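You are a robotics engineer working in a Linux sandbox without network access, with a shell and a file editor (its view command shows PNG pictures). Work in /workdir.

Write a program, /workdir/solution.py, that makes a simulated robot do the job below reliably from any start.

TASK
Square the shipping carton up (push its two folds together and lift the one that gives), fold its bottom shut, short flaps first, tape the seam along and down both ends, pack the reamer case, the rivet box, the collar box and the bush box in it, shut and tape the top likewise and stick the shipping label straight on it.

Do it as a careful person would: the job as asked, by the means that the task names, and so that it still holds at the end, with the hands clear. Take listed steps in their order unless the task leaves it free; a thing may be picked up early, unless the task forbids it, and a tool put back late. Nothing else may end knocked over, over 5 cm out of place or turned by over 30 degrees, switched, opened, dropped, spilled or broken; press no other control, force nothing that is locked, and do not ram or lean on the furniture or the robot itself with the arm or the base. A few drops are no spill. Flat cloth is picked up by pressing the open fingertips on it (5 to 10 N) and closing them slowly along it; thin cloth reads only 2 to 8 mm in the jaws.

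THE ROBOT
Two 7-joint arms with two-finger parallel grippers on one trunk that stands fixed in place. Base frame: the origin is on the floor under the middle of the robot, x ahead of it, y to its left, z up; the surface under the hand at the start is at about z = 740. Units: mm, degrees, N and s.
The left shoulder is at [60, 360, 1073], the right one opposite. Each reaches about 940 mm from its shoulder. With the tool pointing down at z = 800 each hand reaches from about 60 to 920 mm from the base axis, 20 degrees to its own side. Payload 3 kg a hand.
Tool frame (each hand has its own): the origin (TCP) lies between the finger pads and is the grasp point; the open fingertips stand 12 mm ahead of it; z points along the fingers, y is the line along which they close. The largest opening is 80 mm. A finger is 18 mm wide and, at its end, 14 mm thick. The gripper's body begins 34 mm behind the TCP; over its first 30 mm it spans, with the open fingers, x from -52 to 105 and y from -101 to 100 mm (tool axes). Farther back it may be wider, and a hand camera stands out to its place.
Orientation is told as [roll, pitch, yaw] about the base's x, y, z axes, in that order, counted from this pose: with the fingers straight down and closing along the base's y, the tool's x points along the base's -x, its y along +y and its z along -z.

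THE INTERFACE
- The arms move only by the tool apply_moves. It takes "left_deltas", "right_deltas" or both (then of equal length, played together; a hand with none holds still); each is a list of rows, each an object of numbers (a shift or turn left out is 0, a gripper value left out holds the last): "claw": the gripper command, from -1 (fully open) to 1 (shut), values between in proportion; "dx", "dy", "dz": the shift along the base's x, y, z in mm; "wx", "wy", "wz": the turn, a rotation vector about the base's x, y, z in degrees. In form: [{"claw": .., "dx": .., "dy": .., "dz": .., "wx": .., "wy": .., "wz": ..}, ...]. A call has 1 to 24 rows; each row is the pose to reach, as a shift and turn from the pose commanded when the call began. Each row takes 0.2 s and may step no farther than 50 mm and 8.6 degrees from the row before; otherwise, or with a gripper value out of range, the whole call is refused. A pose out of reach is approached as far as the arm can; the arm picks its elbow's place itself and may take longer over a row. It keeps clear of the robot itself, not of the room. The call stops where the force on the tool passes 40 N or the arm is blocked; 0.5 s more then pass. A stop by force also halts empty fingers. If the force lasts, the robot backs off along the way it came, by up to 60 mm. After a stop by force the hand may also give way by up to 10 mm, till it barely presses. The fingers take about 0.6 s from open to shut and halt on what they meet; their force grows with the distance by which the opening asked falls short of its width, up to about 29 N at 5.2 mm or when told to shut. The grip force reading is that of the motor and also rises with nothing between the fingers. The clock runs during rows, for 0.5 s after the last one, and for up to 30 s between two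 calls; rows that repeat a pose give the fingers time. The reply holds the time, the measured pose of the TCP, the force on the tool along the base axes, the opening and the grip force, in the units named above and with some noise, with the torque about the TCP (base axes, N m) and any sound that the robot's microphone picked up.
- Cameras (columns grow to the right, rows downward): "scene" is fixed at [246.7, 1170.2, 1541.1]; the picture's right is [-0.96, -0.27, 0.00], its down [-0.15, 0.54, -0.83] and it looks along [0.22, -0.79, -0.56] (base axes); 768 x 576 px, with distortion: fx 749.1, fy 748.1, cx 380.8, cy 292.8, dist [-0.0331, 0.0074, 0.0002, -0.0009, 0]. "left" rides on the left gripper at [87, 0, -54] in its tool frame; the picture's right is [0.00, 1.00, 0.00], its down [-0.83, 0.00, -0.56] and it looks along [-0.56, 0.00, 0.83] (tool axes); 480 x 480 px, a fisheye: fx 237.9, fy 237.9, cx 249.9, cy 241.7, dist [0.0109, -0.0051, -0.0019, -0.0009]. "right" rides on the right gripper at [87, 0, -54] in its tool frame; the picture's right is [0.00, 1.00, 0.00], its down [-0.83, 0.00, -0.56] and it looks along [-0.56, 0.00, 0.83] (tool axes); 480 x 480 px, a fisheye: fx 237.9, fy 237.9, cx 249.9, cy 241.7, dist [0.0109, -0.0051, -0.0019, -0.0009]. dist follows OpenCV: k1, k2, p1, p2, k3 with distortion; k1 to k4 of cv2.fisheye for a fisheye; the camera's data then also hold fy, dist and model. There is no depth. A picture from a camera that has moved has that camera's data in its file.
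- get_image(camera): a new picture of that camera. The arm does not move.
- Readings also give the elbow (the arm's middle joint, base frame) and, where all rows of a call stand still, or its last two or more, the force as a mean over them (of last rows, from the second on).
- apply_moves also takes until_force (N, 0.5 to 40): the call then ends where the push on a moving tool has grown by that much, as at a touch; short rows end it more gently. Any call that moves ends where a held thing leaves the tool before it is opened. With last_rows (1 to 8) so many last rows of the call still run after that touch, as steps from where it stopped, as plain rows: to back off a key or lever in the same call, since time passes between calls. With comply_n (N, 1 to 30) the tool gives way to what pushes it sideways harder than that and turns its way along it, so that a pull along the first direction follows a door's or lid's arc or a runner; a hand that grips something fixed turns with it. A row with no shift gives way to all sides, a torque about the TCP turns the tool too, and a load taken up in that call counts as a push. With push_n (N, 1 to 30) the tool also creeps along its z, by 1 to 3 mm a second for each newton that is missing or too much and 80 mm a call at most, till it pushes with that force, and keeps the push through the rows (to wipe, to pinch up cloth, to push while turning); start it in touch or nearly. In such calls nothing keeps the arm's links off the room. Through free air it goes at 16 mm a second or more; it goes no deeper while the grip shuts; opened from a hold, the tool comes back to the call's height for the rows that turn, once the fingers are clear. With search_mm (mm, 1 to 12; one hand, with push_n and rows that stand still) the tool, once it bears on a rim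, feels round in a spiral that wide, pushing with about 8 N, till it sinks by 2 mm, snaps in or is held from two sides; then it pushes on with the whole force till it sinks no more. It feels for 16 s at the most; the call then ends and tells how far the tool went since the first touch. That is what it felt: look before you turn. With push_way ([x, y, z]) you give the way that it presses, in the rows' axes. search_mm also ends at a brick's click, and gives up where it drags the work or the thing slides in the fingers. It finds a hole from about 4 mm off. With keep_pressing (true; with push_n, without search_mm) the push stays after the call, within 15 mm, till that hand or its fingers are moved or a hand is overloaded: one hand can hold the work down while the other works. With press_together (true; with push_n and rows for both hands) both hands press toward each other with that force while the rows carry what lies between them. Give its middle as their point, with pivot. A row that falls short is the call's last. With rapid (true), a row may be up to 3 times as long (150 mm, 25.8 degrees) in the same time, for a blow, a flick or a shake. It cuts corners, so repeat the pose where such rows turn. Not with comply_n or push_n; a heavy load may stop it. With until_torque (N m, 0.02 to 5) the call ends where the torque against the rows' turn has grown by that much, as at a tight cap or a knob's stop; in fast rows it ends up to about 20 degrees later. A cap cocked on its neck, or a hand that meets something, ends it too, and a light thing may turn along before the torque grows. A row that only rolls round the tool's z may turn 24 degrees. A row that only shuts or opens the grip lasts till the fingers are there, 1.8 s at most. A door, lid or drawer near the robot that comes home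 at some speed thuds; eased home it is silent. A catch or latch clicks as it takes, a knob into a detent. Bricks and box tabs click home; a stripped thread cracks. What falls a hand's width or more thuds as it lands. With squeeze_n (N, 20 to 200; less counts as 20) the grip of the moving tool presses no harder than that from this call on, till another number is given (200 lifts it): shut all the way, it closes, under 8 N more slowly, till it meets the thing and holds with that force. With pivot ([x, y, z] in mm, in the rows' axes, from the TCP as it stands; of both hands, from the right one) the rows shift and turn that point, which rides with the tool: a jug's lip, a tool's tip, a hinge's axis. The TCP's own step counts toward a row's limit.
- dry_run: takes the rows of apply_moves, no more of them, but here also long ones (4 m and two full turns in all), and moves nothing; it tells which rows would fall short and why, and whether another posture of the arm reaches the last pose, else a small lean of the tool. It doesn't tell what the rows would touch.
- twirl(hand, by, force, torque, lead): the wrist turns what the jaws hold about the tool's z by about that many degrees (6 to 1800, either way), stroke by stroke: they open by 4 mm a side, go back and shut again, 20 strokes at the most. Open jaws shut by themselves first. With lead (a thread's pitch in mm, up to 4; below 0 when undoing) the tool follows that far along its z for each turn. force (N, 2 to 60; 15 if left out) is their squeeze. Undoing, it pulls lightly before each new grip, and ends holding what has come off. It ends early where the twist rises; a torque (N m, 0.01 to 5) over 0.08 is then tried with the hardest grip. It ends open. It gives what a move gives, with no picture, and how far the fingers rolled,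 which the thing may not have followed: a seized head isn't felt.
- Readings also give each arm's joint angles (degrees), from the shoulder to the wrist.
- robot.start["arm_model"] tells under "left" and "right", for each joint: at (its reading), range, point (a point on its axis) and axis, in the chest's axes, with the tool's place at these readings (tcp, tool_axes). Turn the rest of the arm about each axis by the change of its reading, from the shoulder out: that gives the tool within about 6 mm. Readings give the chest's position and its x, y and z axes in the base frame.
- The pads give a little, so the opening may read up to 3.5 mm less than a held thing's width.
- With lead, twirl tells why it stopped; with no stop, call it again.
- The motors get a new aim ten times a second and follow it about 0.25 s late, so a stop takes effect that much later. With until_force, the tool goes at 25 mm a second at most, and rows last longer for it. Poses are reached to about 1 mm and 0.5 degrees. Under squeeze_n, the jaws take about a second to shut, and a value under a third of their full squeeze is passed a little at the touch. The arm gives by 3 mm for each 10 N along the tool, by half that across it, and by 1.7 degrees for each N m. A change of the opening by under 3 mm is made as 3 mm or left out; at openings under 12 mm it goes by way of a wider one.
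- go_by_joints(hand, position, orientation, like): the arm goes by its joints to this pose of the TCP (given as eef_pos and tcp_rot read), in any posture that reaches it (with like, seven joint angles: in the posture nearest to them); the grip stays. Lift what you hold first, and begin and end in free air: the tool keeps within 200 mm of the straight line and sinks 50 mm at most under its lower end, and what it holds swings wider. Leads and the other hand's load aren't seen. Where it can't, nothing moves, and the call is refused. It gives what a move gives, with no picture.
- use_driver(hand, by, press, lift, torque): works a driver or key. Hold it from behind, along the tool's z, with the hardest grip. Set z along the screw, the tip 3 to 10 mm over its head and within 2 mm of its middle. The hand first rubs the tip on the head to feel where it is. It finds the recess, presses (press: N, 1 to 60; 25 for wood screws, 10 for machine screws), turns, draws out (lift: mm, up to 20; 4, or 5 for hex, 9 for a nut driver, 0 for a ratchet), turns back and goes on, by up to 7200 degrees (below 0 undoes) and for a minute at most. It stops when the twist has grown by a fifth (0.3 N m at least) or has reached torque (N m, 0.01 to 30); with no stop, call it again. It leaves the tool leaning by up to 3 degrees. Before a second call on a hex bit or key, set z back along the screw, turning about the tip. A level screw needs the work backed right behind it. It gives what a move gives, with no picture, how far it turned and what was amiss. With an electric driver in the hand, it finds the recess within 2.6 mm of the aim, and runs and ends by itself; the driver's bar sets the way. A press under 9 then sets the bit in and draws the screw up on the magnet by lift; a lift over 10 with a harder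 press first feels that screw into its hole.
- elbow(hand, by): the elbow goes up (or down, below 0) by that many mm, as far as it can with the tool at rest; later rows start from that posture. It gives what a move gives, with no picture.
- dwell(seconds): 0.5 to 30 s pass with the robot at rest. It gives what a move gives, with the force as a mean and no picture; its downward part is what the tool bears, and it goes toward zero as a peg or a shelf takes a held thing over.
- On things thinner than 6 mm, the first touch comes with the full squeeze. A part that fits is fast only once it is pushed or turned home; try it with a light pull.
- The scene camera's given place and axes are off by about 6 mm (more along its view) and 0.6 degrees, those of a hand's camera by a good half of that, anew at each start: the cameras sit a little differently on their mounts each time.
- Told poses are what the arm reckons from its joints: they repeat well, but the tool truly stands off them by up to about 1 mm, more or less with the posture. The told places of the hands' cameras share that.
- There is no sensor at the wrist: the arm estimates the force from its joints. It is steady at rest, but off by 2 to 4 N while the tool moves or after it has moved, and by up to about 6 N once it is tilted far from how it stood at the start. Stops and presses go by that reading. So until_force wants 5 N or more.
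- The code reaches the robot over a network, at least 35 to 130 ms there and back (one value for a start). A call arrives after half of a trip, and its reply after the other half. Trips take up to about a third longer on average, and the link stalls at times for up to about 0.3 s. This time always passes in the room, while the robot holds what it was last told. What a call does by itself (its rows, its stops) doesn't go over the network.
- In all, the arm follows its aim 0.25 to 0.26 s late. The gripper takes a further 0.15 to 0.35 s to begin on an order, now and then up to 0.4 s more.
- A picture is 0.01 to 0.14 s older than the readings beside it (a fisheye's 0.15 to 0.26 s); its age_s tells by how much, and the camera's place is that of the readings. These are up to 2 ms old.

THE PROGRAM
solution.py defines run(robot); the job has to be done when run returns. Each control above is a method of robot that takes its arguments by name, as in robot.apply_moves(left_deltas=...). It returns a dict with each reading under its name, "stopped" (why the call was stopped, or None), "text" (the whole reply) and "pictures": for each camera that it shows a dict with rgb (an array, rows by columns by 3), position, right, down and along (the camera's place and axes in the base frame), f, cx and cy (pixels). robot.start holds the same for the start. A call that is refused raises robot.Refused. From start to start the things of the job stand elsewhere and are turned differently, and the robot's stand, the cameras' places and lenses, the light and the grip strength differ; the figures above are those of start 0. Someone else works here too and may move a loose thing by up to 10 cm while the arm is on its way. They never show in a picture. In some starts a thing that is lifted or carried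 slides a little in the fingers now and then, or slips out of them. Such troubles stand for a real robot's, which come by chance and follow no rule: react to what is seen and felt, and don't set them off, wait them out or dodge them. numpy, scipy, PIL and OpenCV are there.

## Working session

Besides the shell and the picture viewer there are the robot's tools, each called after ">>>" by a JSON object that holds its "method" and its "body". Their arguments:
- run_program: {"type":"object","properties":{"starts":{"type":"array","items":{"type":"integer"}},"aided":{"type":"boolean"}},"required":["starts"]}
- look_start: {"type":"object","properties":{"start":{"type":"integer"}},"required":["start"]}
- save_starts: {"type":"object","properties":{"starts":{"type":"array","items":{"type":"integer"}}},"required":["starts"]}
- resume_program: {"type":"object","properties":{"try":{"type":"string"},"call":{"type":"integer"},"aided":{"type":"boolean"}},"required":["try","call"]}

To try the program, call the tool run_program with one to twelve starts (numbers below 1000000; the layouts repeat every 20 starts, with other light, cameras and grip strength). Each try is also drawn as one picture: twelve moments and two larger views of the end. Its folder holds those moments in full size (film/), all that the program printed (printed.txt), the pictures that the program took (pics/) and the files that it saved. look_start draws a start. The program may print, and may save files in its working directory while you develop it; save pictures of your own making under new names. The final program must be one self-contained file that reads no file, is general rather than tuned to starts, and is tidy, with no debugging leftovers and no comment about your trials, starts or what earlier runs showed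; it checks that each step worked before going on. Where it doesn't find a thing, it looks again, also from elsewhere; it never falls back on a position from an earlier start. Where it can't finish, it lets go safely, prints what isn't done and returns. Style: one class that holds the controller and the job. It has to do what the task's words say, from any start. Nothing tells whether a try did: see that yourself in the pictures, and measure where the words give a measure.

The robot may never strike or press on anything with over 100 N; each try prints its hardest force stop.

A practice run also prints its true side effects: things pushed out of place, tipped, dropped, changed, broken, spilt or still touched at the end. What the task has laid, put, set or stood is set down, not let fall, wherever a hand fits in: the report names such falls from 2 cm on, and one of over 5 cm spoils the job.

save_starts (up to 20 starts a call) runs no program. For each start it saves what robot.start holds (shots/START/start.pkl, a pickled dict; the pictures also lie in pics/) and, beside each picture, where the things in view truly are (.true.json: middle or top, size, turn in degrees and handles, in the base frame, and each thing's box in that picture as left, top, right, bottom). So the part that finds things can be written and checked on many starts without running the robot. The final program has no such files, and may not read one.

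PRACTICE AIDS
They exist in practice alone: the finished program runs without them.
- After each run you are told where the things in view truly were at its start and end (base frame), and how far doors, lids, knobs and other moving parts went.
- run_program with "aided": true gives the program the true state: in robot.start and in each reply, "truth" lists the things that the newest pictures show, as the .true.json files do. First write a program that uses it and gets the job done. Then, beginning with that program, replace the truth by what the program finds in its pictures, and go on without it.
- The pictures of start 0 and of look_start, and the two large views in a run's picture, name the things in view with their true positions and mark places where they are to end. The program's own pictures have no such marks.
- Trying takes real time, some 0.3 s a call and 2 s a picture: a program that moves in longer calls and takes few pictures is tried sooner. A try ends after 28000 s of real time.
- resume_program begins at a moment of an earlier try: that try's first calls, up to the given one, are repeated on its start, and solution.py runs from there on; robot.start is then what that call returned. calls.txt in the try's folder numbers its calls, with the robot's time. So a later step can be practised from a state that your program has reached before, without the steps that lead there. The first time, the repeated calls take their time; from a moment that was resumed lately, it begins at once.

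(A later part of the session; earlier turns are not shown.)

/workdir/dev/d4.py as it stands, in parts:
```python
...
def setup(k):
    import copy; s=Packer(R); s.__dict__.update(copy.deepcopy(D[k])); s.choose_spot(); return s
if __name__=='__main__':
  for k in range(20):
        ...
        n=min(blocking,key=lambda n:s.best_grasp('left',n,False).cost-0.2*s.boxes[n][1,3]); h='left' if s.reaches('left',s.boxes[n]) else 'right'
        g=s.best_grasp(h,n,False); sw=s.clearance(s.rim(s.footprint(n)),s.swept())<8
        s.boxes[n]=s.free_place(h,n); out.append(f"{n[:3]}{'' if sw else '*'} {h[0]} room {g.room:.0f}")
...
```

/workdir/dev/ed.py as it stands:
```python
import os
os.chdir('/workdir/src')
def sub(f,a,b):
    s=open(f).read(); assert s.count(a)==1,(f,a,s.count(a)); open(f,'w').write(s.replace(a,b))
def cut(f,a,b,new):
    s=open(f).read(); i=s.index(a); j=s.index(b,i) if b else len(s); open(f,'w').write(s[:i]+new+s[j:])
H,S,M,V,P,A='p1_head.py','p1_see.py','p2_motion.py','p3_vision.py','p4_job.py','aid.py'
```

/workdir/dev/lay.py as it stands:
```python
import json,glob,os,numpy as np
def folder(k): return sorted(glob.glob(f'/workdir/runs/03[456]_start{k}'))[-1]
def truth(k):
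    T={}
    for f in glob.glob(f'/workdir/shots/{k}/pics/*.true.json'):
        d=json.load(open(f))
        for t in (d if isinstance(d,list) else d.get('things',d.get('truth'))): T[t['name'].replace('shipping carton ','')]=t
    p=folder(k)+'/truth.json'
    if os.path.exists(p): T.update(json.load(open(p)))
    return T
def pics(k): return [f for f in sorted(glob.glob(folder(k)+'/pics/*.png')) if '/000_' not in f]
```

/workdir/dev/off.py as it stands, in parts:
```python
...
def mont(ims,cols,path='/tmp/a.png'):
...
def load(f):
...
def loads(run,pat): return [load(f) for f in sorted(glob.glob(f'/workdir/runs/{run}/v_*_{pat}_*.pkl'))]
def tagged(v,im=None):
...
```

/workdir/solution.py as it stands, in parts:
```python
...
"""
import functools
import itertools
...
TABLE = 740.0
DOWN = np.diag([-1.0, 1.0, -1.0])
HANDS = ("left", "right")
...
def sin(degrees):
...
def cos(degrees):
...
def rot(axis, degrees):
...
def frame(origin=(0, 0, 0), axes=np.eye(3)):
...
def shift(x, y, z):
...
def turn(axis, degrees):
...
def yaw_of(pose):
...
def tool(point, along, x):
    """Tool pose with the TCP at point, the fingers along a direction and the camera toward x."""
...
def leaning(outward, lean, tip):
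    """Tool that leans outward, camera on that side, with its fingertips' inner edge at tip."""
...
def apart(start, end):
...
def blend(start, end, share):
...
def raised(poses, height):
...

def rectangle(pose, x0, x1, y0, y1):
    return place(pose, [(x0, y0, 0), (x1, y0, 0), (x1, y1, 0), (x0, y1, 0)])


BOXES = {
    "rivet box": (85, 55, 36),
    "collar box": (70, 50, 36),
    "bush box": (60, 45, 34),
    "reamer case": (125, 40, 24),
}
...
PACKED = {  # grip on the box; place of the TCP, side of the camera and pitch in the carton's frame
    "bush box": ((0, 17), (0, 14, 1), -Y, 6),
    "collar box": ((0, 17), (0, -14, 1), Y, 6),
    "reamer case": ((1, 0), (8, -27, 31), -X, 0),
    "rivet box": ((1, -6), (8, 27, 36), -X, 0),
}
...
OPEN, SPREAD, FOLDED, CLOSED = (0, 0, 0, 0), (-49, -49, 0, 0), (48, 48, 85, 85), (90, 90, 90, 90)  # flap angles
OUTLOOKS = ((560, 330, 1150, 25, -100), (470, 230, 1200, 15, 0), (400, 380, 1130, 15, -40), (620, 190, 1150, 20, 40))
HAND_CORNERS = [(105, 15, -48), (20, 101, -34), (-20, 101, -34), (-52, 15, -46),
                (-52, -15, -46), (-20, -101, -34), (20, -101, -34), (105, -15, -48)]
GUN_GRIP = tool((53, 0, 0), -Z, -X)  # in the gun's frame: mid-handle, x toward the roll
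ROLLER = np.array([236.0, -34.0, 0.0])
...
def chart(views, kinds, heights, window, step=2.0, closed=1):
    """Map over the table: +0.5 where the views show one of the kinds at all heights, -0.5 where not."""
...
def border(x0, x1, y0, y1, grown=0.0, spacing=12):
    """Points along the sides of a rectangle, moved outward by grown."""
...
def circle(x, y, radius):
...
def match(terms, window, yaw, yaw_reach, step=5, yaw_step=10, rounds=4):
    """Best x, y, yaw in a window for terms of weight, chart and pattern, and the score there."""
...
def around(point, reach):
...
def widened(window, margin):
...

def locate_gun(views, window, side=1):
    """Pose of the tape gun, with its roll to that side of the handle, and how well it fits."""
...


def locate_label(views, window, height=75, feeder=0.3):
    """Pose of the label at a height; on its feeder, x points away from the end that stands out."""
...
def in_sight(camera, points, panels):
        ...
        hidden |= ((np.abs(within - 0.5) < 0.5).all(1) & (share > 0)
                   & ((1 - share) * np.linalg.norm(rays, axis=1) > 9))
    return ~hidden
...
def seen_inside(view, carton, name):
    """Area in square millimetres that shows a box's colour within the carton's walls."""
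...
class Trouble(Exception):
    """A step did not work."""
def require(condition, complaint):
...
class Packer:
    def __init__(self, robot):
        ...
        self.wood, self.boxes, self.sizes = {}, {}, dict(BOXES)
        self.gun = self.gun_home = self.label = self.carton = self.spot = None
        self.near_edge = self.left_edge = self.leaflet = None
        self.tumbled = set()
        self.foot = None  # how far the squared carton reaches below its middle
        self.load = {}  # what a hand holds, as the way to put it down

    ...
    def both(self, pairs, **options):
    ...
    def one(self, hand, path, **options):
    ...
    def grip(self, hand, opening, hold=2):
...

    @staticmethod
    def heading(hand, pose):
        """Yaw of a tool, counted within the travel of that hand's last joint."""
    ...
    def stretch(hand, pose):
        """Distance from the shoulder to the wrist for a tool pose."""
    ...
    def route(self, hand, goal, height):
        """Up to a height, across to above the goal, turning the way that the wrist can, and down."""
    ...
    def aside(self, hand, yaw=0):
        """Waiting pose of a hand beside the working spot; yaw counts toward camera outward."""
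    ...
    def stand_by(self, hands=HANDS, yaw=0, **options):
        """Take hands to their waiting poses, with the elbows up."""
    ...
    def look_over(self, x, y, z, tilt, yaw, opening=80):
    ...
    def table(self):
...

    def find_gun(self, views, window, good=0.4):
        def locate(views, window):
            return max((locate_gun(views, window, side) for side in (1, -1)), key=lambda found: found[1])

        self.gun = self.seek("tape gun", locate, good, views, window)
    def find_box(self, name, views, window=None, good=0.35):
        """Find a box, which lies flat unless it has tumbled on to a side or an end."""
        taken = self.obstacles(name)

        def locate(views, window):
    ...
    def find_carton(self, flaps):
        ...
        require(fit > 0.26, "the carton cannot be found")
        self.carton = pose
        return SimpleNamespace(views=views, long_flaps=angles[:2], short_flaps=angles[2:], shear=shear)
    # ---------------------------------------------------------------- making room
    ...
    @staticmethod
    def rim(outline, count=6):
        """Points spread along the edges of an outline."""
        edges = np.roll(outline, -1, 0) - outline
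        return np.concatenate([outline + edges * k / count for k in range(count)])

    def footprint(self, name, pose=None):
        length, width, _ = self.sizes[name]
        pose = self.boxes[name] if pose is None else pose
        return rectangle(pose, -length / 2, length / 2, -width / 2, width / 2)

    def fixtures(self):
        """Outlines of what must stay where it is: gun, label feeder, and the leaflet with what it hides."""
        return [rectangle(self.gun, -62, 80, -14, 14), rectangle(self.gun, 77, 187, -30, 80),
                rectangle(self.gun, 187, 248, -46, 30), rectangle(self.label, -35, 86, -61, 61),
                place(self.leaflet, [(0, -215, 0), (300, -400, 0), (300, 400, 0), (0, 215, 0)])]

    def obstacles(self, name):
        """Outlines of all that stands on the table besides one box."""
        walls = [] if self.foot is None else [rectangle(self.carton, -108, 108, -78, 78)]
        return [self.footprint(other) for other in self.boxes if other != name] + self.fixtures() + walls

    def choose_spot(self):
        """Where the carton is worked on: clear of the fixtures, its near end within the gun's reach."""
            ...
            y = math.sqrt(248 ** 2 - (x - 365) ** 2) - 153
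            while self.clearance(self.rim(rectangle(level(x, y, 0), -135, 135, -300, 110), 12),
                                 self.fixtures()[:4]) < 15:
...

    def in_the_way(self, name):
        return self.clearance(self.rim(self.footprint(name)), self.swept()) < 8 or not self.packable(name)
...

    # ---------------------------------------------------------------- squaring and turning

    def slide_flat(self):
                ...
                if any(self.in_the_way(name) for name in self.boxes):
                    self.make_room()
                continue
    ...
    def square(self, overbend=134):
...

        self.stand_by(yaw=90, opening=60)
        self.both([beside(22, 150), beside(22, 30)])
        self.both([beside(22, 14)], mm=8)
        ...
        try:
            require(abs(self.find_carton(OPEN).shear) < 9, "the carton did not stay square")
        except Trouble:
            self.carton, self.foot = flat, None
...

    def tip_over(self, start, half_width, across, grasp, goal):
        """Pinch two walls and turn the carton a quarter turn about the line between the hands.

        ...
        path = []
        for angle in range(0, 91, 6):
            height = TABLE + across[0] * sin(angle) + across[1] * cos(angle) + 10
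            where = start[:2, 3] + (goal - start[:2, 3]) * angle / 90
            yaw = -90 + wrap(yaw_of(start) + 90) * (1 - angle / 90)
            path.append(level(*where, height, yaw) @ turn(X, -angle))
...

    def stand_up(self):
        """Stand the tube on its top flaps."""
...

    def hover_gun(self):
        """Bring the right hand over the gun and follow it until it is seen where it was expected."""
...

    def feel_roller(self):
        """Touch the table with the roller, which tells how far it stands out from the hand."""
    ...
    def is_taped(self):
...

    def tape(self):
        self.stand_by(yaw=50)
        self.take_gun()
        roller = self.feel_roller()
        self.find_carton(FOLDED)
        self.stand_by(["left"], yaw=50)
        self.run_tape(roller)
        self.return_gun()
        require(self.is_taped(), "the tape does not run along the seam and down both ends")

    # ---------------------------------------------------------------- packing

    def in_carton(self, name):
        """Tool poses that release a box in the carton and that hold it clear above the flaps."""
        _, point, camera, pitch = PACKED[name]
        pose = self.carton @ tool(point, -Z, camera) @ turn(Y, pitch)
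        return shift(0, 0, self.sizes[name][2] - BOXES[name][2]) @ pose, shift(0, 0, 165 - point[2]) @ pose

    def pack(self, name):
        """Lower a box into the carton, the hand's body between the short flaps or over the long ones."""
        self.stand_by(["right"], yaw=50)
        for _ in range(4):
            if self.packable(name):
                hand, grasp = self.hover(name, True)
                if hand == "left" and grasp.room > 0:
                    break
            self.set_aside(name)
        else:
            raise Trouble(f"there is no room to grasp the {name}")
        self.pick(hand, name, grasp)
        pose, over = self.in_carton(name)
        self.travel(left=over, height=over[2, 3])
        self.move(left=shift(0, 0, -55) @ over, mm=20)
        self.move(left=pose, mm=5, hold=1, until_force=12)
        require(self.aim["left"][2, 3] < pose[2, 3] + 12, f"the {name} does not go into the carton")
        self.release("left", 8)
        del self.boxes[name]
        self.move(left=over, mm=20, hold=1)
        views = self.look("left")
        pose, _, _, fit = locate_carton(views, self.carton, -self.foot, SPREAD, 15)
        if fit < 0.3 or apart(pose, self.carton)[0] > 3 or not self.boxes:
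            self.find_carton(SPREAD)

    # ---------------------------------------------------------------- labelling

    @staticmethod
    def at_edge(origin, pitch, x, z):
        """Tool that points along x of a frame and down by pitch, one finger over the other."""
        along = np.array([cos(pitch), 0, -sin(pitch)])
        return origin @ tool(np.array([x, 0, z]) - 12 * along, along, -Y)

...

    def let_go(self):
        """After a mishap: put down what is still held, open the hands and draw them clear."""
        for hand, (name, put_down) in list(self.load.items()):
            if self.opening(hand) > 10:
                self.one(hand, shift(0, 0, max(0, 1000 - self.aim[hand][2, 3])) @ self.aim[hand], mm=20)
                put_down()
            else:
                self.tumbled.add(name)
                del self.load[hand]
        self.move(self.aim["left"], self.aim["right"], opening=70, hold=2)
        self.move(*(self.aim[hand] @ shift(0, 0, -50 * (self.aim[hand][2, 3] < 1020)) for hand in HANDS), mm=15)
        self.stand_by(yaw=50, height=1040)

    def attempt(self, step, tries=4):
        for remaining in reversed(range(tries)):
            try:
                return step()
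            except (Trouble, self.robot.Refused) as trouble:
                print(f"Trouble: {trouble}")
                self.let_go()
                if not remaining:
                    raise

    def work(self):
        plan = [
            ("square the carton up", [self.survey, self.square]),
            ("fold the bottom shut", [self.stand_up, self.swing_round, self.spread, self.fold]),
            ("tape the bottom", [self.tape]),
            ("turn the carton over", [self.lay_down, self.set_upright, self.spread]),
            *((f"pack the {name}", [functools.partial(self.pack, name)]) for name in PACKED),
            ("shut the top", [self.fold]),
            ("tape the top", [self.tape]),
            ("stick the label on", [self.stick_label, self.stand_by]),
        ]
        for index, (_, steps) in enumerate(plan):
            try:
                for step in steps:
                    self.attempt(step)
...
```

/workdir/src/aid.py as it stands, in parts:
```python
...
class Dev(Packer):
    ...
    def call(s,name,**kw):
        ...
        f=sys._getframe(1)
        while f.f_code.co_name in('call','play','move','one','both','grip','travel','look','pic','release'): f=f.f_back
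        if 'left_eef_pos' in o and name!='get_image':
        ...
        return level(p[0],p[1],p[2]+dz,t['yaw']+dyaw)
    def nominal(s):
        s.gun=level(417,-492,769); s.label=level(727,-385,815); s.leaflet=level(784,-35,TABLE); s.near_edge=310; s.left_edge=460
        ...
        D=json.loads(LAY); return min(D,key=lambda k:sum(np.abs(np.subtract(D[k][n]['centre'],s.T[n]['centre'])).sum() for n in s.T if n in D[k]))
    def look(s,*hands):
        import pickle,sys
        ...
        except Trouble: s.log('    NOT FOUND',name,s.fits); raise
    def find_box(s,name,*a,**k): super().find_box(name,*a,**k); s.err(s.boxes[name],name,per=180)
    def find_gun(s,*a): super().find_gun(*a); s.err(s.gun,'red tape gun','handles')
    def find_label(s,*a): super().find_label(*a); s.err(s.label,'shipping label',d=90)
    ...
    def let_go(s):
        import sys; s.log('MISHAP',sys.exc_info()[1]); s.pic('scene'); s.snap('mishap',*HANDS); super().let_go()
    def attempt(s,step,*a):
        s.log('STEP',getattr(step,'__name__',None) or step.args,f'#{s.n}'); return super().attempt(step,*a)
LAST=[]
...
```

View /workdir/runs/048_start37/film.png

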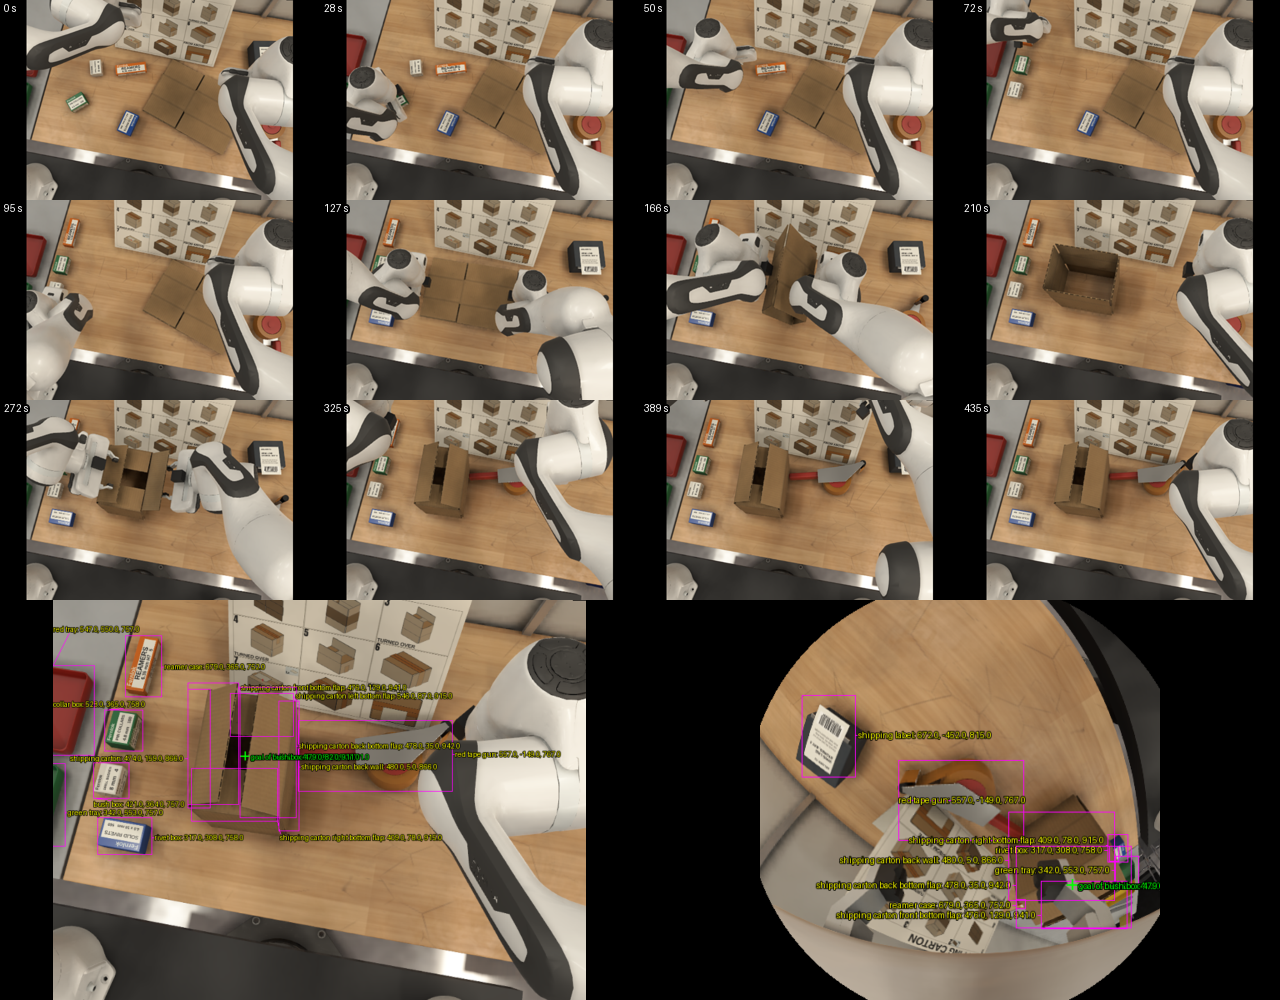

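```bash
cd /workdir/dev; cat > d7.py <<'E'
from off import *
R='048_start37'
V=[v for v in loads(R,'*') if 140<v.d['n']<164 and v.hand=='right']
for v in V: print(v.file[-28:],v.T.get('red tape gun'))
G=[v for v in loads(R,'hover_gun')][0]; print(G.T['red tape gun'])
ims=[tagged(v)[:400] for v in V[:6]]
t=V[0].T['red tape gun']; 
def top(v,F,z): 
    u,w=np.meshgrid(np.arange(-100,284,.8),np.arange(160,-160,-.8)); return read(v.rgb,pixels(v,place(F,np.stack([u,w,u*0+z],-1))))
t0=G.T['red tape gun']; ims+=[top(G,level(*t0['handles'][0][:2],740,t0['yaw']),40),top(V[2],level(*t['handles'][0][:2],740,t['yaw']),50)]
mont(ims,4)
E
python3 d7.py
```

```text
art37/v_142_mishap_right.pkl {'name': 'red tape gun', 'centre': [557.0, -149.0, 767.0], 'size': [307.0, 125.0, 58.0], 'yaw': -78.0, 'tilt': 176, 'foot_top_z': [727.0, 808.0], 'handles': [[554.0, -54.0, 761.0]]}
37/v_148_hover_gun_right.pkl None
37/v_151_look_over_right.pkl {'name': 'red tape gun', 'centre': [557.0, -149.0, 767.0], 'size': [307.0, 125.0, 58.0], 'yaw': -78.0, 'tilt': 176, 'foot_top_z': [727.0, 808.0], 'handles': [[554.0, -54.0, 761.0]]}
37/v_154_look_over_right.pkl {'name': 'red tape gun', 'centre': [557.0, -149.0, 767.0], 'size': [307.0, 125.0, 58.0], 'yaw': -78.0, 'tilt': 176, 'foot_top_z': [727.0, 808.0], 'handles': [[554.0, -54.0, 761.0]]}
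37/v_157_look_over_right.pkl {'name': 'red tape gun', 'centre': [557.0, -149.0, 767.0], 'size': [307.0, 125.0, 58.0], 'yaw': -78.0, 'tilt': 176, 'foot_top_z': [727.0, 808.0], 'handles': [[554.0, -54.0, 761.0]]}
37/v_160_look_over_right.pkl {'name': 'red tape gun', 'centre': [557.0, -149.0, 767.0], 'size': [307.0, 125.0, 58.0], 'yaw': -78.0, 'tilt': 176, 'foot_top_z': [727.0, 808.0], 'handles': [[554.0, -54.0, 761.0]]}
art37/v_163_mishap_right.pkl {'name': 'red tape gun', 'centre': [557.0, -149.0, 767.0], 'size': [307.0, 125.0, 58.0], 'yaw': -78.0, 'tilt': 176, 'foot_top_z': [727.0, 808.0], 'handles': [[554.0, -54.0, 761.0]]}
{'name': 'red tape gun', 'centre': [392.0, -500.0, 769.0], 'size': [307.0, 125.0, 58.0], 'yaw': 7.0, 'tilt': 0, 'foot_top_z': [740.0, 798.0], 'handles': [[302.0, -529.0, 769.0]]}
```

View /tmp/a.png

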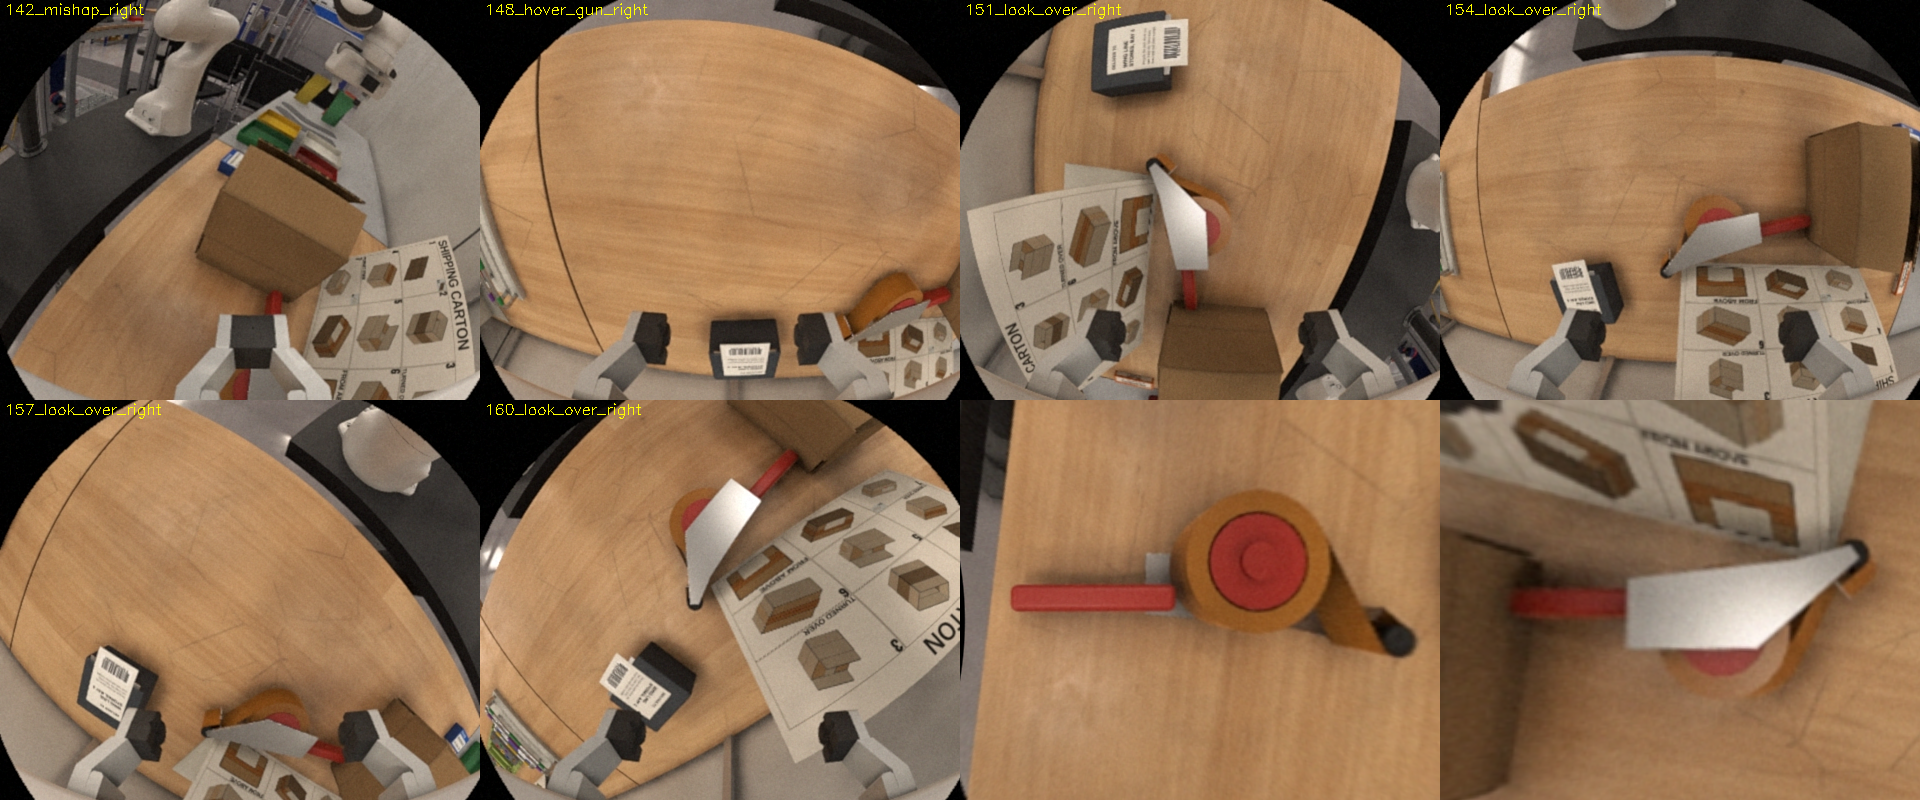

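```bash
cd /workdir/dev; python3 - <<'E'
from ed import *
cut(H,'HAND_CORNERS =','GUN_GRIP','''HAND_BODY = [(105, 15, -48), (20, 101, -34), (-20, 101, -34), (-52, 15, -46),
             (-52, -15, -46), (-20, -101, -34), (20, -101, -34), (105, -15, -48)]
''')
sub(H,'''def rectangle(pose''','''def rim(outline, count=6):
    """Points spread along the edges of an outline."""
    edges = np.roll(outline, -1, 0) - outline
    return np.concatenate([outline + edges * k / count for k in range(count)])


def clearance(points, outlines):
    """Least distance of points from convex outlines, seen from above; below zero inside one."""
    least = np.inf
    for outline in outlines:
        corners = outline[:, :2]
        edges = np.roll(corners, -1, 0) - corners
        offsets = points[:, None, :2] - corners
        along = np.clip((offsets * edges).sum(2) / (edges ** 2).sum(1), 0, 1)
        distance = np.linalg.norm(offsets - along[..., None] * edges, axis=2).min(1)
        inside = np.ptp(1 * (edges[:, 0] * offsets[..., 1] > edges[:, 1] * offsets[..., 0]), axis=1) == 0
        least = np.where(inside, -distance, distance).min(initial=least)
    return least


def rectangle(pose''')
cut(S,'def locate_gun','def locate_label','''def locate_gun(views, window):
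    """Pose of the tape gun and how well it fits. Turned over, it shows its side plate instead of its hub."""
    area = widened(window, 250)
    handle, low_handle, hub = (chart(views, ["red"], heights, area) for heights in ((22, 36), (14, 28), (58,)))
    plate, outline = chart(views, ["pale"], [57], area), np.array([(49, 15), (49, -37), (153, -37), (235, 37)])
    right_way = [(0.5, handle, border(-60, 60, -11, 11, -3)), (-0.5, handle, border(-60, 60, -11, 11, 3)),
                 (0.5, hub, circle(131, 25, 33)), (-0.5, hub, circle(131, 25, 41))]
    turned_over = [(0.5, low_handle, border(-60, 35, -11, 11, -3)), (-0.5, low_handle, border(-60, 35, -11, 11, 3)),
                   *((0.5 * side, plate, rim(outline + side * np.array([(4, -4), (4, 4), (-2, 4), (-16, -6)])))
                     for side in (1, -1))]
    found = []
    for terms, height, roll in ((right_way, 29, 0), (turned_over, 21, 180)):
        (x, y, yaw), score = match(terms, window, 0, 178, 7, 5, 5)
        found.append((level(x, y, TABLE + height, yaw) @ turn(X, roll), score))
    return max(found, key=lambda option: option[1])


''')
cut(V,'    def find_gun(','    def find_box','''    def find_gun(self, views, window, good=0.4):
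        self.gun = self.seek("tape gun", locate_gun, good, views, window)

''')
sub(V,'''        taken = self.obstacles(name)
''','''        taken = self.footprints(name) + self.fixtures()
        taken += [rectangle(self.carton, -108, 108, -78, 78)] if self.foot else []
''')
sub(V,'''        self.carton = pose
''','''        self.carton, self.flaps = pose, flaps
''')
sub(M,'self.gun = self.gun_home = self.label = self.carton = self.spot = None','self.gun = self.gun_home = self.label = self.carton = self.flaps = self.spot = None')
cut(P,'    @staticmethod\n    def clearance','    def footprint','')
s=open(P).read().replace('self.clearance(','clearance(').replace('self.rim(','rim('); open(P,'w').write(s)
cut(P,'    def obstacles(','    def choose_spot','''    def footprints(self, but):
        return [self.footprint(name) for name in self.boxes if name != but]

''')
cut(P,'    def in_the_way(','    # ---------------------------------------------------------------- squaring','''    def room(self, hand, poses, opening, target, carton=None):
        """Least room that a hand has in some poses, within its reach and from all things but its target."""
        fingers = rim(rectangle(shift(0, 0, 12), -10, 10, -opening / 2 - 14, opening / 2 + 14), 3)
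        body = rim(np.array(HAND_BODY, float), 3)
        points = np.concatenate([place(pose, [*fingers, *body, *(body - 60 * Z)]) for pose in poses])
        rooms = [265 - abs(self.stretch(hand, pose) - 525) for pose in poses]
        solids = [(self.footprint(name), self.sizes[name][2]) for name in self.boxes if name != target]
        solids += list(zip(self.fixtures(), (45, 58, 58, 76)))[3 * (target == "tape gun"):]
        rooms += [clearance(points[points[:, 2] < TABLE + height + 4], [outline]) for outline, height in solids]
        x, y, z = place(np.linalg.inv(self.leaflet), points).T
        rooms.append(np.maximum(np.abs(y) - 217, 0.59 * z - 0.81 * x - 4).min())
        if self.foot or carton is not None:
            x, y, z = place(np.linalg.inv(self.carton if self.foot else carton), points).T
            flare = 58 * (self.flaps == SPREAD or not self.foot) * np.interp(z, (48, 95, 115, 125), (0, 1, 1, 0))
            rooms.append(np.max([np.abs(x) - 111, np.abs(y) - 80 - flare, z - 130], 0).min())
        return min(rooms)

    def in_the_way(self, name):
        return clearance(rim(self.footprint(name)), self.swept()) < 8 or self.best_grasp(name, True).room < 4

    def make_room(self):
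        """Set the boxes aside that lie in the way or could not be taken for packing."""
        self.stand_by()
        views = self.look(*HANDS)
        for name in self.boxes:
            self.find_box(name, views, good=0.25)
        for _ in range(12):
            blocking = [name for name in self.boxes if self.in_the_way(name)]
            if not blocking:
                return
            self.set_aside(min(blocking, key=lambda name: self.best_grasp(name, False).cost
                               - 0.2 * self.boxes[name][1, 3]))
        raise Trouble("the boxes could not be moved out of the way")

    def free_place(self, name):
        others, fixtures, swept, options = self.footprints(name), self.fixtures(), self.swept(), []
        for x, y, yaw in itertools.product(np.arange(self.near_edge + 50, 760, 15),
                                           np.arange(self.spot[1] + 130, self.left_edge - 30, 15), (0, 90)):
            pose = level(x, y, TABLE + self.sizes[name][2], yaw)
            edge = rim(self.footprint(name, pose), 4)
            room = min(clearance(edge, others) - 30, clearance(edge, fixtures) - 35,
                       edge[:, 0].min() - self.near_edge - 20, self.left_edge - edge[:, 1].max() - 20)
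            if room > -20:
                options.append((min(room, 8) - 0.01 * (abs(y - self.left_edge) + abs(x - self.spot[0] - 50) / 4), pose))
        for _, pose in sorted(options, key=lambda option: -option[0]):
            if clearance(rim(self.footprint(name, pose)), swept) > 15 and self.best_grasp(name, True, pose).room > 12:
                return pose
        raise Trouble(f"there is no free place for the {name}")

    # ---------------------------------------------------------------- handling the boxes, with the left hand

    def best_grasp(self, name, packing, box=None):
        """The best grasp on a box: shallow and at its set place for packing, else deep and anywhere.

        A grip names the size that the jaws span and how far toward the camera they take it.
        """
        box, size, depth = self.boxes[name] if box is None else box, self.sizes[name], 9 if packing else 18
        grips = [(1, offset) for offset in (0, -8, 8, -16, 16)] + [(0, 0)] * (size[0] <= 70)
        carton, options = level(*self.spot, TABLE + 53) if packing else None, []
        for (across, offset), way, lean in itertools.product([PACKED[name][0]] if packing else grips, (-1, 1),
                                                             (0, -5, 5, -10, 10)):
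            upright = box @ turn(Z, 90 * (1 - across)) @ tool((way * offset, 0, 12 - depth + abs(lean) / 4), -Z, way * X)
            pose, opening = upright @ turn(X, lean), min(80, size[across] + 16)
            room = self.room("left", descent(pose), opening, name, carton)
            cost = (30 * max(0, 8 - room) + abs(self.heading("left", pose) + 40) / 4
                    + 2 * abs(lean) + 3 * abs(offset) * (not packing) + 50 * (1 - across))
            options.append(SimpleNamespace(cost=cost, room=room, upright=upright, pose=pose, opening=opening,
                                           span=size[across], depth=depth))
        return min(options, key=lambda option: option.cost)

    def carry(self, goal, **options):
        """Lead the left hand low over the boxes where its way is clear, else above everything."""
        start = self.aim["left"]
        for height in (0, 830, 900, 960, 1040):
            corners = [start] + self.route("left", goal, max(height, goal[2, 3]))
            way = [blend(*pair, share) for pair in zip(corners[1:3], corners[2:4]) for share in np.linspace(0.1, 1, 10)]
            short = np.linalg.norm(goal[:2, 3] - start[:2, 3]) < 20 and apart(start, goal)[1] < 15
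            if short or height and self.room("left", way + raised(way, -40), 80, self.load.get("left", [""])[0]) > 12:
                break
        self.travel(left=goal, height=max(height, goal[2, 3]), **options)

    def hover(self, name, packing):
        """Follow a box until it is seen where it was expected. Returns the grasp, if there is room for one."""
        self.travel(right=frame((420, -540, 1100), DOWN))
        moved = True
        for _ in range(6):
            before, grasp = self.boxes[name], self.best_grasp(name, packing)
            if grasp.room < 0 or not moved:
                return grasp if grasp.room >= 0 else None
            self.carry(shift(0, 0, 90) @ grasp.pose, opening=grasp.opening, hold=1)
            self.find_box(name, self.look("left"))
            moved = apart(before, self.boxes[name])[0] > 15
        raise Trouble(f"the {name} does not stay in one place")

    def pick(self, name, grasp):
        """Grasp a box and lift it. Returns the tool's pose in the frame of the box's top."""
        self.carry(shift(0, 0, grasp.depth + 8) @ grasp.pose, opening=grasp.opening, mm=25)
        require(not self.move(left=grasp.pose, mm=5, hold=1, until_force=10), f"the fingers missed the {name}")
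        require(abs(self.grip("left", 0, 3) - grasp.span) < 5, f"the fingers did not close on the {name}")
        box, held = self.boxes[name], np.linalg.inv(self.boxes[name]) @ grasp.upright
        self.load["left"] = name, lambda: self.set_down(name, held, box)
        self.move(left=shift(0, 0, 45) @ grasp.upright, mm=15)
        require(self.opening("left") > grasp.span - 5, f"the {name} slipped out")
        return held

    def release(self, hand, extra):
        self.grip(hand, min(80, self.opening(hand) + extra))
        del self.load[hand]

    def set_down(self, name, held, box):
        pose = max((box @ turn(Z, half) @ held for half in (0, 180)),
                   key=lambda pose: min(8, self.room("left", descent(pose), self.opening("left") + 14, name))
                   - abs(self.heading("left", pose) + 40) / 120)
        self.carry(shift(0, 0, 16) @ pose)
        self.move(left=shift(0, 0, -1) @ pose, mm=4, hold=1, until_force=8)
        self.release("left", 14)
        self.move(left=shift(0, 0, 90) @ pose, hold=1)
        self.boxes[name] = box

    def drag(self, name):
        """Press on a box that there is no room to grasp, and draw it into the open."""
        box, options = self.boxes[name], []
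        for angle, distance in itertools.product(range(0, 360, 20), (50, 90, 130)):
            way = rot(Z, angle) @ X
            poses = [leaning(way, 32, box[:3, 3] + (10 + step) * way) for step in np.linspace(0, distance, 5)]
            goal = frame(distance * way) @ box
            edge = np.concatenate([rim(self.footprint(name, blend(box, goal, share))) for share in (0.3, 0.65, 1)])
            room = min(self.room("left", poses + raised(poses, 15) + descent(poses[-1]), 20, name),
                       clearance(edge, self.footprints(name) + self.fixtures()),
                       edge[:, 0].min() - self.near_edge, self.left_edge - edge[:, 1].max(),
                       150 - abs(self.heading("left", poses[0]) + 40))
            options.append((min(room, 10), room, poses, goal, distance))
        options = sorted(options, key=lambda option: -option[0])[:16]
        _, room, poses, goal, _ = max(options, key=lambda option: 3 * option[0] - option[4] / 20
                                      + min(self.best_grasp(name, False, option[3]).room, 25))
        require(room > -6, f"there is no room to get at the {name}")
        self.carry(shift(0, 0, 150) @ poses[-1], opening=80, hold=1)
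        self.find_box(name, self.look("left"), good=0.25)
        if apart(box, self.boxes[name])[0] < 12:
            self.move(left=raised([poses[-1], poses[0]], 15), opening=20, mm=25)
            require(self.move(left=shift(0, 0, -12) @ poses[0], mm=2, until_force=7), f"the fingers missed the {name}")
            self.move(left=frame(goal[:3, 3] - box[:3, 3] - Z) @ self.aim["left"], mm=12, hold=1)
            self.move(left=raised(poses[-1:], 20) + raised(poses[-1:], 150), opening=20, hold=1)
            self.boxes[name] = goal

    def set_aside(self, name):
        """Carry a box to a free place, or at least get it a step nearer to that."""
        grasp = self.hover(name, False)
        if grasp is None:
            self.drag(name)
        else:
            goal = self.free_place(name)
            self.set_down(name, self.pick(name, grasp), goal)
            self.find_box(name, self.look("left"))

''')
sub(H,'''def rim(outline''','''def descent(pose):
    return [shift(0, 0, height) @ pose for height in range(0, 101, 20)]


def rim(outline''')
sub(P,'''        self.foot = None
        self.make_room()''','''        self.make_room()''')
cut(P,'''        try:
            require(abs(self.find_carton(OPEN).shear)''','''
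    def tip_over''','''        require(abs(self.find_carton(OPEN).shear) < 11, "the carton did not stay square")
''')
sub(P,'grasp, goal):\n        """Pinch two walls and turn the carton a quarter turn about the line between the hands.','grasp, goal, turning=90):\n        """Pinch two walls, turn the carton about the line between the hands and set it down at goal.')
sub(P,'''        for angle in range(0, 91, 6):
''','''        for share in np.linspace(0, 1, 16):
            angle = share * turning
''')
sub(P,'''* angle / 90
''','''* share
''')
sub(P,'(1 - angle / 90)','(1 - share)')
sub(P,'''    def stand_up(self):''','''    def put_right(self):
        """Lift the standing carton back to the working spot if it has come off it."""
        home = level(*self.spot, TABLE + self.foot)
        far, angle = apart(self.carton, home)
        if far > 25 or angle > 8:
            self.tip_over(self.carton @ turn(Z, -90), 78, (108, self.foot), (0, 25), self.spot, 0)
            self.carton = home
            self.find_carton(self.flaps)

    def stand_up(self):''')
sub(P,'''        self.stand_by(yaw=90, opening=60)
        self.both([raised(hands(0, -60)''','''        self.put_right()
        self.stand_by(yaw=90, opening=60)
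        self.both([raised(hands(0, -60)''')
cut(P,'    def hover_gun(self):','    def feel_roller','''    def gun_grasp(self, x, way, height=0.0):
        return level(*self.gun[:2, 3], self.gun[2, 3] + height, yaw_of(self.gun)) @ tool((x, 0, 0), -Z, way * X)

    def gun_room(self, poses):
        return min(self.room("right", poses, 50, "tape gun"), 150 - abs(self.heading("right", poses[0]) - 55), 10)

    def hover_gun(self):
        """Bring the right hand over the gun and follow it until it is seen where it was expected."""
        for _ in range(5):
            before = self.gun
            above = max((self.gun_grasp(x, way, height) for height in (190, 270) for x, way in ((88, -1), (40, 1))),
                        key=lambda pose: self.gun_room([pose]))
            self.travel(right=above, height=1040, opening=56, hold=1)
            self.find_gun(self.look("right"), around(before[:, 3], 120))
            if apart(before, self.gun)[0] < 25:
                return
        raise Trouble("the tape gun does not stay in one place")

    @staticmethod
    def gun_swing(gun, x, way, top):
        """Tool poses that raise the handle, held at x, by top degrees while the roller stays on the table."""
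        return [level(*gun[:3, 3], yaw_of(gun))
                @ shift(236 - (236 - x) * cos(angle), 0, (247 - x) * sin(angle) + 29 * (cos(angle) - 1))
                @ turn(Y, -angle / 3 if top > 60 else angle / 2) @ tool((0, 0, 0), -Z, way * X)
                for angle in range(0, top + 1, 10)]

    def lift_gun(self, x=53, way=-1, top=0):
        """Grasp the handle and lift the gun. Held far from the roll it pivots in the fingers and hangs."""
        swing = self.gun_swing(self.gun, x, way, top)
        self.travel(right=shift(0, 0, 60) @ swing[0], height=950, opening=50)
        require(not self.move(right=swing[0], mm=5, hold=1, until_force=10), "the fingers missed the tape gun")
        require(abs(self.grip("right", 0, 4) - 22) < 3, "the fingers did not close on the tape gun")
        self.load["right"] = "tape gun", lambda: self.lay_gun(x, way if top < 90 else -way, top)
        self.move(right=swing + raised(swing[-1:], 30) + raised(swing[-1:], 100 if top else 230), mm=25)

    def lay_gun(self, x=53, way=-1, top=0):
        """Lay the gun in its place; one that hangs straight down is laid over on its other side."""
        swing = self.gun_swing(self.gun_home, x, way, top)
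        self.travel(right=shift(0, 0, 100 if top else 230) @ swing[-1], height=0, mm=40, deg=8)
        self.move(right=raised(swing[::-1], 0 if top else 15) if len(swing) < 3 else swing[:0:-1], mm=25)
        self.move(right=shift(0, 0, -1) @ swing[0], mm=4, hold=1, until_force=12)
        self.release("right", 34)
        self.move(right=shift(0, 0, 150) @ swing[0])
        self.gun = self.gun_home

    def stow_gun(self):
        """See that the gun lies in its place; fetch it back and turn it the right way up if it has fallen."""
        for _ in range(5):
            self.hover_gun()
            far, angle = apart(self.gun, self.gun_home)
            if far < 30 and angle < 15:
                self.gun_home = None
                return
            grips = ((-42, 90), (25, 30)) if self.gun[2, 2] < 0 else ((53, 0), (25, 30), (-42, 40))
            x, way, top = max(((x, way, top) for x, top in grips for way in (-1, 1)),
                              key=lambda grip: self.gun_room(descent(self.gun_grasp(*grip[:2]))))
            require(self.gun_room(descent(self.gun_grasp(x, way))) > -8, "there is no room to grasp the tape gun")
            self.lift_gun(x, way, top)
            self.load["right"][1]()
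        raise Trouble("the tape gun could not be put back")

''')
cut(P,'    def tape(self):','    # ---------------------------------------------------------------- packing','''    def tape(self):
        if self.gun_home is not None:
            if self.is_taped():
                return
            self.stand_by(yaw=50)
            self.stow_gun()
            self.find_carton(FOLDED)
        self.put_right()
        self.stand_by(yaw=50)
        self.hover_gun()
        self.gun_home = self.gun
        self.lift_gun()
        roller = self.feel_roller()
        self.find_carton(FOLDED)
        self.stand_by(["left"], yaw=50)
        self.run_tape(roller)
        self.lay_gun()
        require(self.is_taped(), "the tape does not run along the seam and down both ends")

''')
cut(P,'    def in_carton(','    # ---------------------------------------------------------------- labelling','''    def pack(self, name):
        """Lower a box into the carton, the hand's body between the short flaps or over the long ones."""
        _, point, camera, pitch = PACKED[name]
        over = self.carton @ tool((*point[:2], 165), -Z, camera) @ turn(Y, pitch)
        self.travel(right=frame((420, -540, 1100), DOWN))
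        if name in self.tumbled:
            self.travel(left=over, opening=80, hold=1)
            if seen_inside(*self.look("left"), self.carton, name) > 200:
                del self.boxes[name]
                return
            self.find_box(name, self.look_over(*OUTLOOKS[1]), self.table())
        for _ in range(5):
            grasp = self.hover(name, True)
            if grasp:
                break
            self.set_aside(name)
        require(grasp, f"there is no room to grasp the {name}")
        self.pick(name, grasp)
        pose = shift(0, 0, point[2] - 165 + self.sizes[name][2] - BOXES[name][2]) @ over
        self.travel(left=over, height=over[2, 3])
        self.move(left=shift(0, 0, -55) @ over, mm=20)
        self.move(left=pose, mm=5, hold=1, until_force=12)
        require(self.aim["left"][2, 3] < pose[2, 3] + 12, f"the {name} does not go into the carton")
        self.release("left", 8)
        self.tumbled.add(name)
        self.move(left=over, mm=20, hold=1)
        pose, _, _, fit = locate_carton(self.look("left"), self.carton, -self.foot, SPREAD, 15)
        if fit < 0.3 or apart(pose, self.carton)[0] > 3 or len(self.boxes) == 1:
            self.find_carton(SPREAD)
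        del self.boxes[name]

''')
cut(P,'    def let_go(self):','    def work(','''    def let_go(self):
        """After a mishap: put down what is still held, open the hands and draw them clear."""
        for hand, (name, put_down) in list(self.load.items()):
            with contextlib.suppress(Trouble, self.robot.Refused):
                if self.opening(hand) > 10:
                    self.one(hand, shift(0, 0, max(0, 1000 - self.aim[hand][2, 3])) @ self.aim[hand], mm=20)
                    put_down()
            if self.load.pop(hand, None):
                self.tumbled.add(name)
        for hand in HANDS:
            with contextlib.suppress(Trouble, self.robot.Refused):
                self.grip(hand, min(80, self.opening(hand) + 20))
                self.one(hand, self.aim[hand] @ shift(0, 0, -50 * (self.aim[hand][2, 3] < 1020)), mm=15)
        for hand in HANDS:
            with contextlib.suppress(Trouble, self.robot.Refused):
                self.stand_by([hand], yaw=50, height=1040)

    def attempt(self, step, tries=4):
        """Run a step; after a mishap let go, see how the carton stands and try again."""
        before = self.carton, self.foot, self.flaps
        for count in range(1, tries + 1):
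            try:
                if count > 1:
                    self.carton, self.foot, self.flaps = before
                    if self.foot:
                        self.find_carton(self.flaps)
                return step()
            except (Trouble, self.robot.Refused) as trouble:
                print(f"Trouble: {trouble}")
                self.let_go()
                if count == tries:
                    raise

''')
sub(P,'("tape the bottom", [self.tape]),','("tape the bottom", [self.tape, self.stow_gun]),')
sub(P,'''            ("stick the label on", [self.stick_label, self.stand_by]),
''','''            ("stick the label on", [self.stick_label]),
            ("put the tape gun back", [self.stow_gun, self.stand_by]),
''')
sub(P,'def work(self):\n','def work(self, first=0):\n')
sub(P,'''        for index, (_, steps) in enumerate(plan):
            try:
''','''        for index, (_, steps) in list(enumerate(plan))[first:]:
            try:
''')
sub(H,'import functools','import contextlib\nimport functools')
cut(A,'    def nominal(s):','    def look(s','''    def restore(s,run,n):
        import pickle,glob
        f=[f for f in sorted(glob.glob(f'/workdir/runs/{run}/state_*.pkl')) if int(f[-8:-4])<=n][-1]
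        s.__dict__.update(pickle.load(open(f,'rb')))
    def save(s):
        import pickle
        pickle.dump({k:v for k,v in s.__dict__.items() if k in('mount','wood','boxes','sizes','gun','gun_home','label','carton','flaps','spot','near_edge','left_edge','leaflet','tumbled','foot')},open(f'state_{s.n:04}.pkl','wb'))
''')
sub(A,"f'#{s.n}'); return","f'#{s.n}'); s.save(); return")
sub(A,"s.pic('scene'); s.snap('mishap'","s.save(); s.pic('scene'); s.snap('mishap'")
sub(A,"'pic','release')","'pic','release','carry')")
E
cd ../src; printf '#!/bin/bash\ncd /workdir/src; cat p[1-4]*.py aid.py ${1:-t.py} > ../solution.py; python3 -m py_compile ../solution.py\n' > mk; ./mk; cd ../dev; python3 - <<'E'
s=open('d4.py').read(); s=s[:s.index('if __name__')]+'''class Stop(Exception): pass
def fake(s):
    s.aim['left']=s.aside('left'); s.H=[]
    def travel(left=None,right=None,height=0,**k):
        if left is not None: s.aim['left']=left; s.H.append(round(height))
    def move(left=None,right=None,**k):
        if left is not None: s.aim['left']=left if isinstance(left,np.ndarray) else left[-1]
        return k.get('until_force')==7
    s.travel,s.move=travel,move; s.look=lambda *a:[]; s.find_box=lambda *a,**k:None; s.stand_by=lambda *a,**k:None
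    s.opening=lambda h:s.w
    op=s.pick
    def pick(n,g): s.w=g.span; s.out.append(f'{n[:3]} {g.room:.0f}'); return op(n,g)
    s.pick=pick; s.grip=lambda *a:s.w; s.out=[]
    od=s.drag
    def drag(n): b=s.boxes[n]; od(n); s.out.append(f'DRAG {n[:3]} {b[:2,3].round()}->{s.boxes[n][:2,3].round()}')
    s.drag=drag
if __name__=='__main__':
  for k in range(20):
    s=setup(k); t=time.time(); fake(s)
    try: s.make_room()
    except Trouble as e: s.out.append(str(e))
    print(k,s.out,'| pack room',[round(s.best_grasp(n,True).room) for n in s.boxes],[h for h in s.H if h>900 and h!=1060],f'{time.time()-t:.1f}s')
'''; open('d4.py','w').write(s)
E
python3 d4.py; cat > d7.py <<'E'
from off import *
R='048_start37'
V=[v for v in loads(R,'*') if 133<v.d['n']<164 and v.hand=='right']
for v in V:
    t=time.time(); p,f=locate_gun([v],(300,700,-600,100)); print(v.file[-28:],p[:3,3],round(yaw_of(p)),round(p[2,2]),round(f,2),round(time.time()-t,1))
E
python3 d7.py
```

```text
0 ['col 53', 'rea 14'] | pack room [80, 46, 39, 43] [] 1.3s
1 ['rea 71', 'riv 8'] | pack room [84, 12, 84, 98] [960, 1040] 1.6s
2 ['col 19', 'riv 115'] | pack room [16, 54, 17, 65] [] 1.4s
3 ['bus 32', 'rea 24', 'DRAG col [240. 347.]->[325. 378.]'] | pack room [43, 8, 20, 95] [941] 2.5s
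4 ['bus 60', 'riv 38', 'col 76'] | pack room [74, 21, 18, 6] [] 2.0s
5 ['col 92', 'rea 68', 'riv 150'] | pack room [20, 34, 91, 22] [] 1.8s
6 ['col 24', 'riv 32', 'bus 96', 'rea 28'] | pack room [69, 21, 18, 20] [] 2.8s
7 ['riv 133', 'rea 35'] | pack room [25, 76, 9, 87] [] 1.2s
8 ['bus 36', 'rea 64', 'riv 99'] | pack room [67, 21, 20, 95] [] 2.2s
9 ['rea 72'] | pack room [13, 17, 9, 98] [] 0.7s
10 ['col 58'] | pack room [33, 34, 61, 74] [] 0.8s
11 ['bus 40'] | pack room [108, 13, 87, 44] [] 0.7s
12 ['riv 46', 'col 69'] | pack room [69, 24, 6, 64] [] 1.2s
13 ['bus 66', 'rea 59'] | pack room [8, 44, 20, 83] [] 1.5s
14 ['bus 22', 'rea 64', 'col 58', 'riv 11'] | pack room [39, 21, 18, 77] [] 2.7s
15 ['riv 84', 'bus 29', 'rea 39'] | pack room [20, 68, 24, 20] [] 2.3s
16 ['rea 15'] | pack room [36, 15, 80, 41] [] 0.7s
17 ['col 83', 'bus 33', 'rea 13', 'riv 161'] | pack room [18, 21, 18, 72] [1040] 2.4s
18 ['bus 27', 'riv 71', 'rea 10'] | pack room [86, 18, 20, 95] [] 2.1s
19 ['rea 63'] | pack room [21, 78, 33, 74] [] 0.8s
37/v_134_hover_gun_right.pkl [ 299.35 -527.38  769.  ] 8 1 0.72 1.6
art37/v_142_mishap_right.pkl [567.29  46.03 761.  ] -3 -1 0.18 1.5
37/v_148_hover_gun_right.pkl [550.86 -61.64 761.  ] -74 -1 0.3 1.5
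37/v_151_look_over_right.pkl [556.45 -57.07 761.  ] -79 -1 0.64 1.5
37/v_154_look_over_right.pkl [556.45 -57.83 761.  ] -79 -1 0.7 1.5
37/v_157_look_over_right.pkl [557.62 -59.14 761.  ] -79 -1 0.43 1.5
37/v_160_look_over_right.pkl [554.88 -57.47 761.  ] -79 -1 0.73 1.6
art37/v_163_mishap_right.pkl [554.88 -57.29 761.  ] -79 -1 0.73 1.6
```

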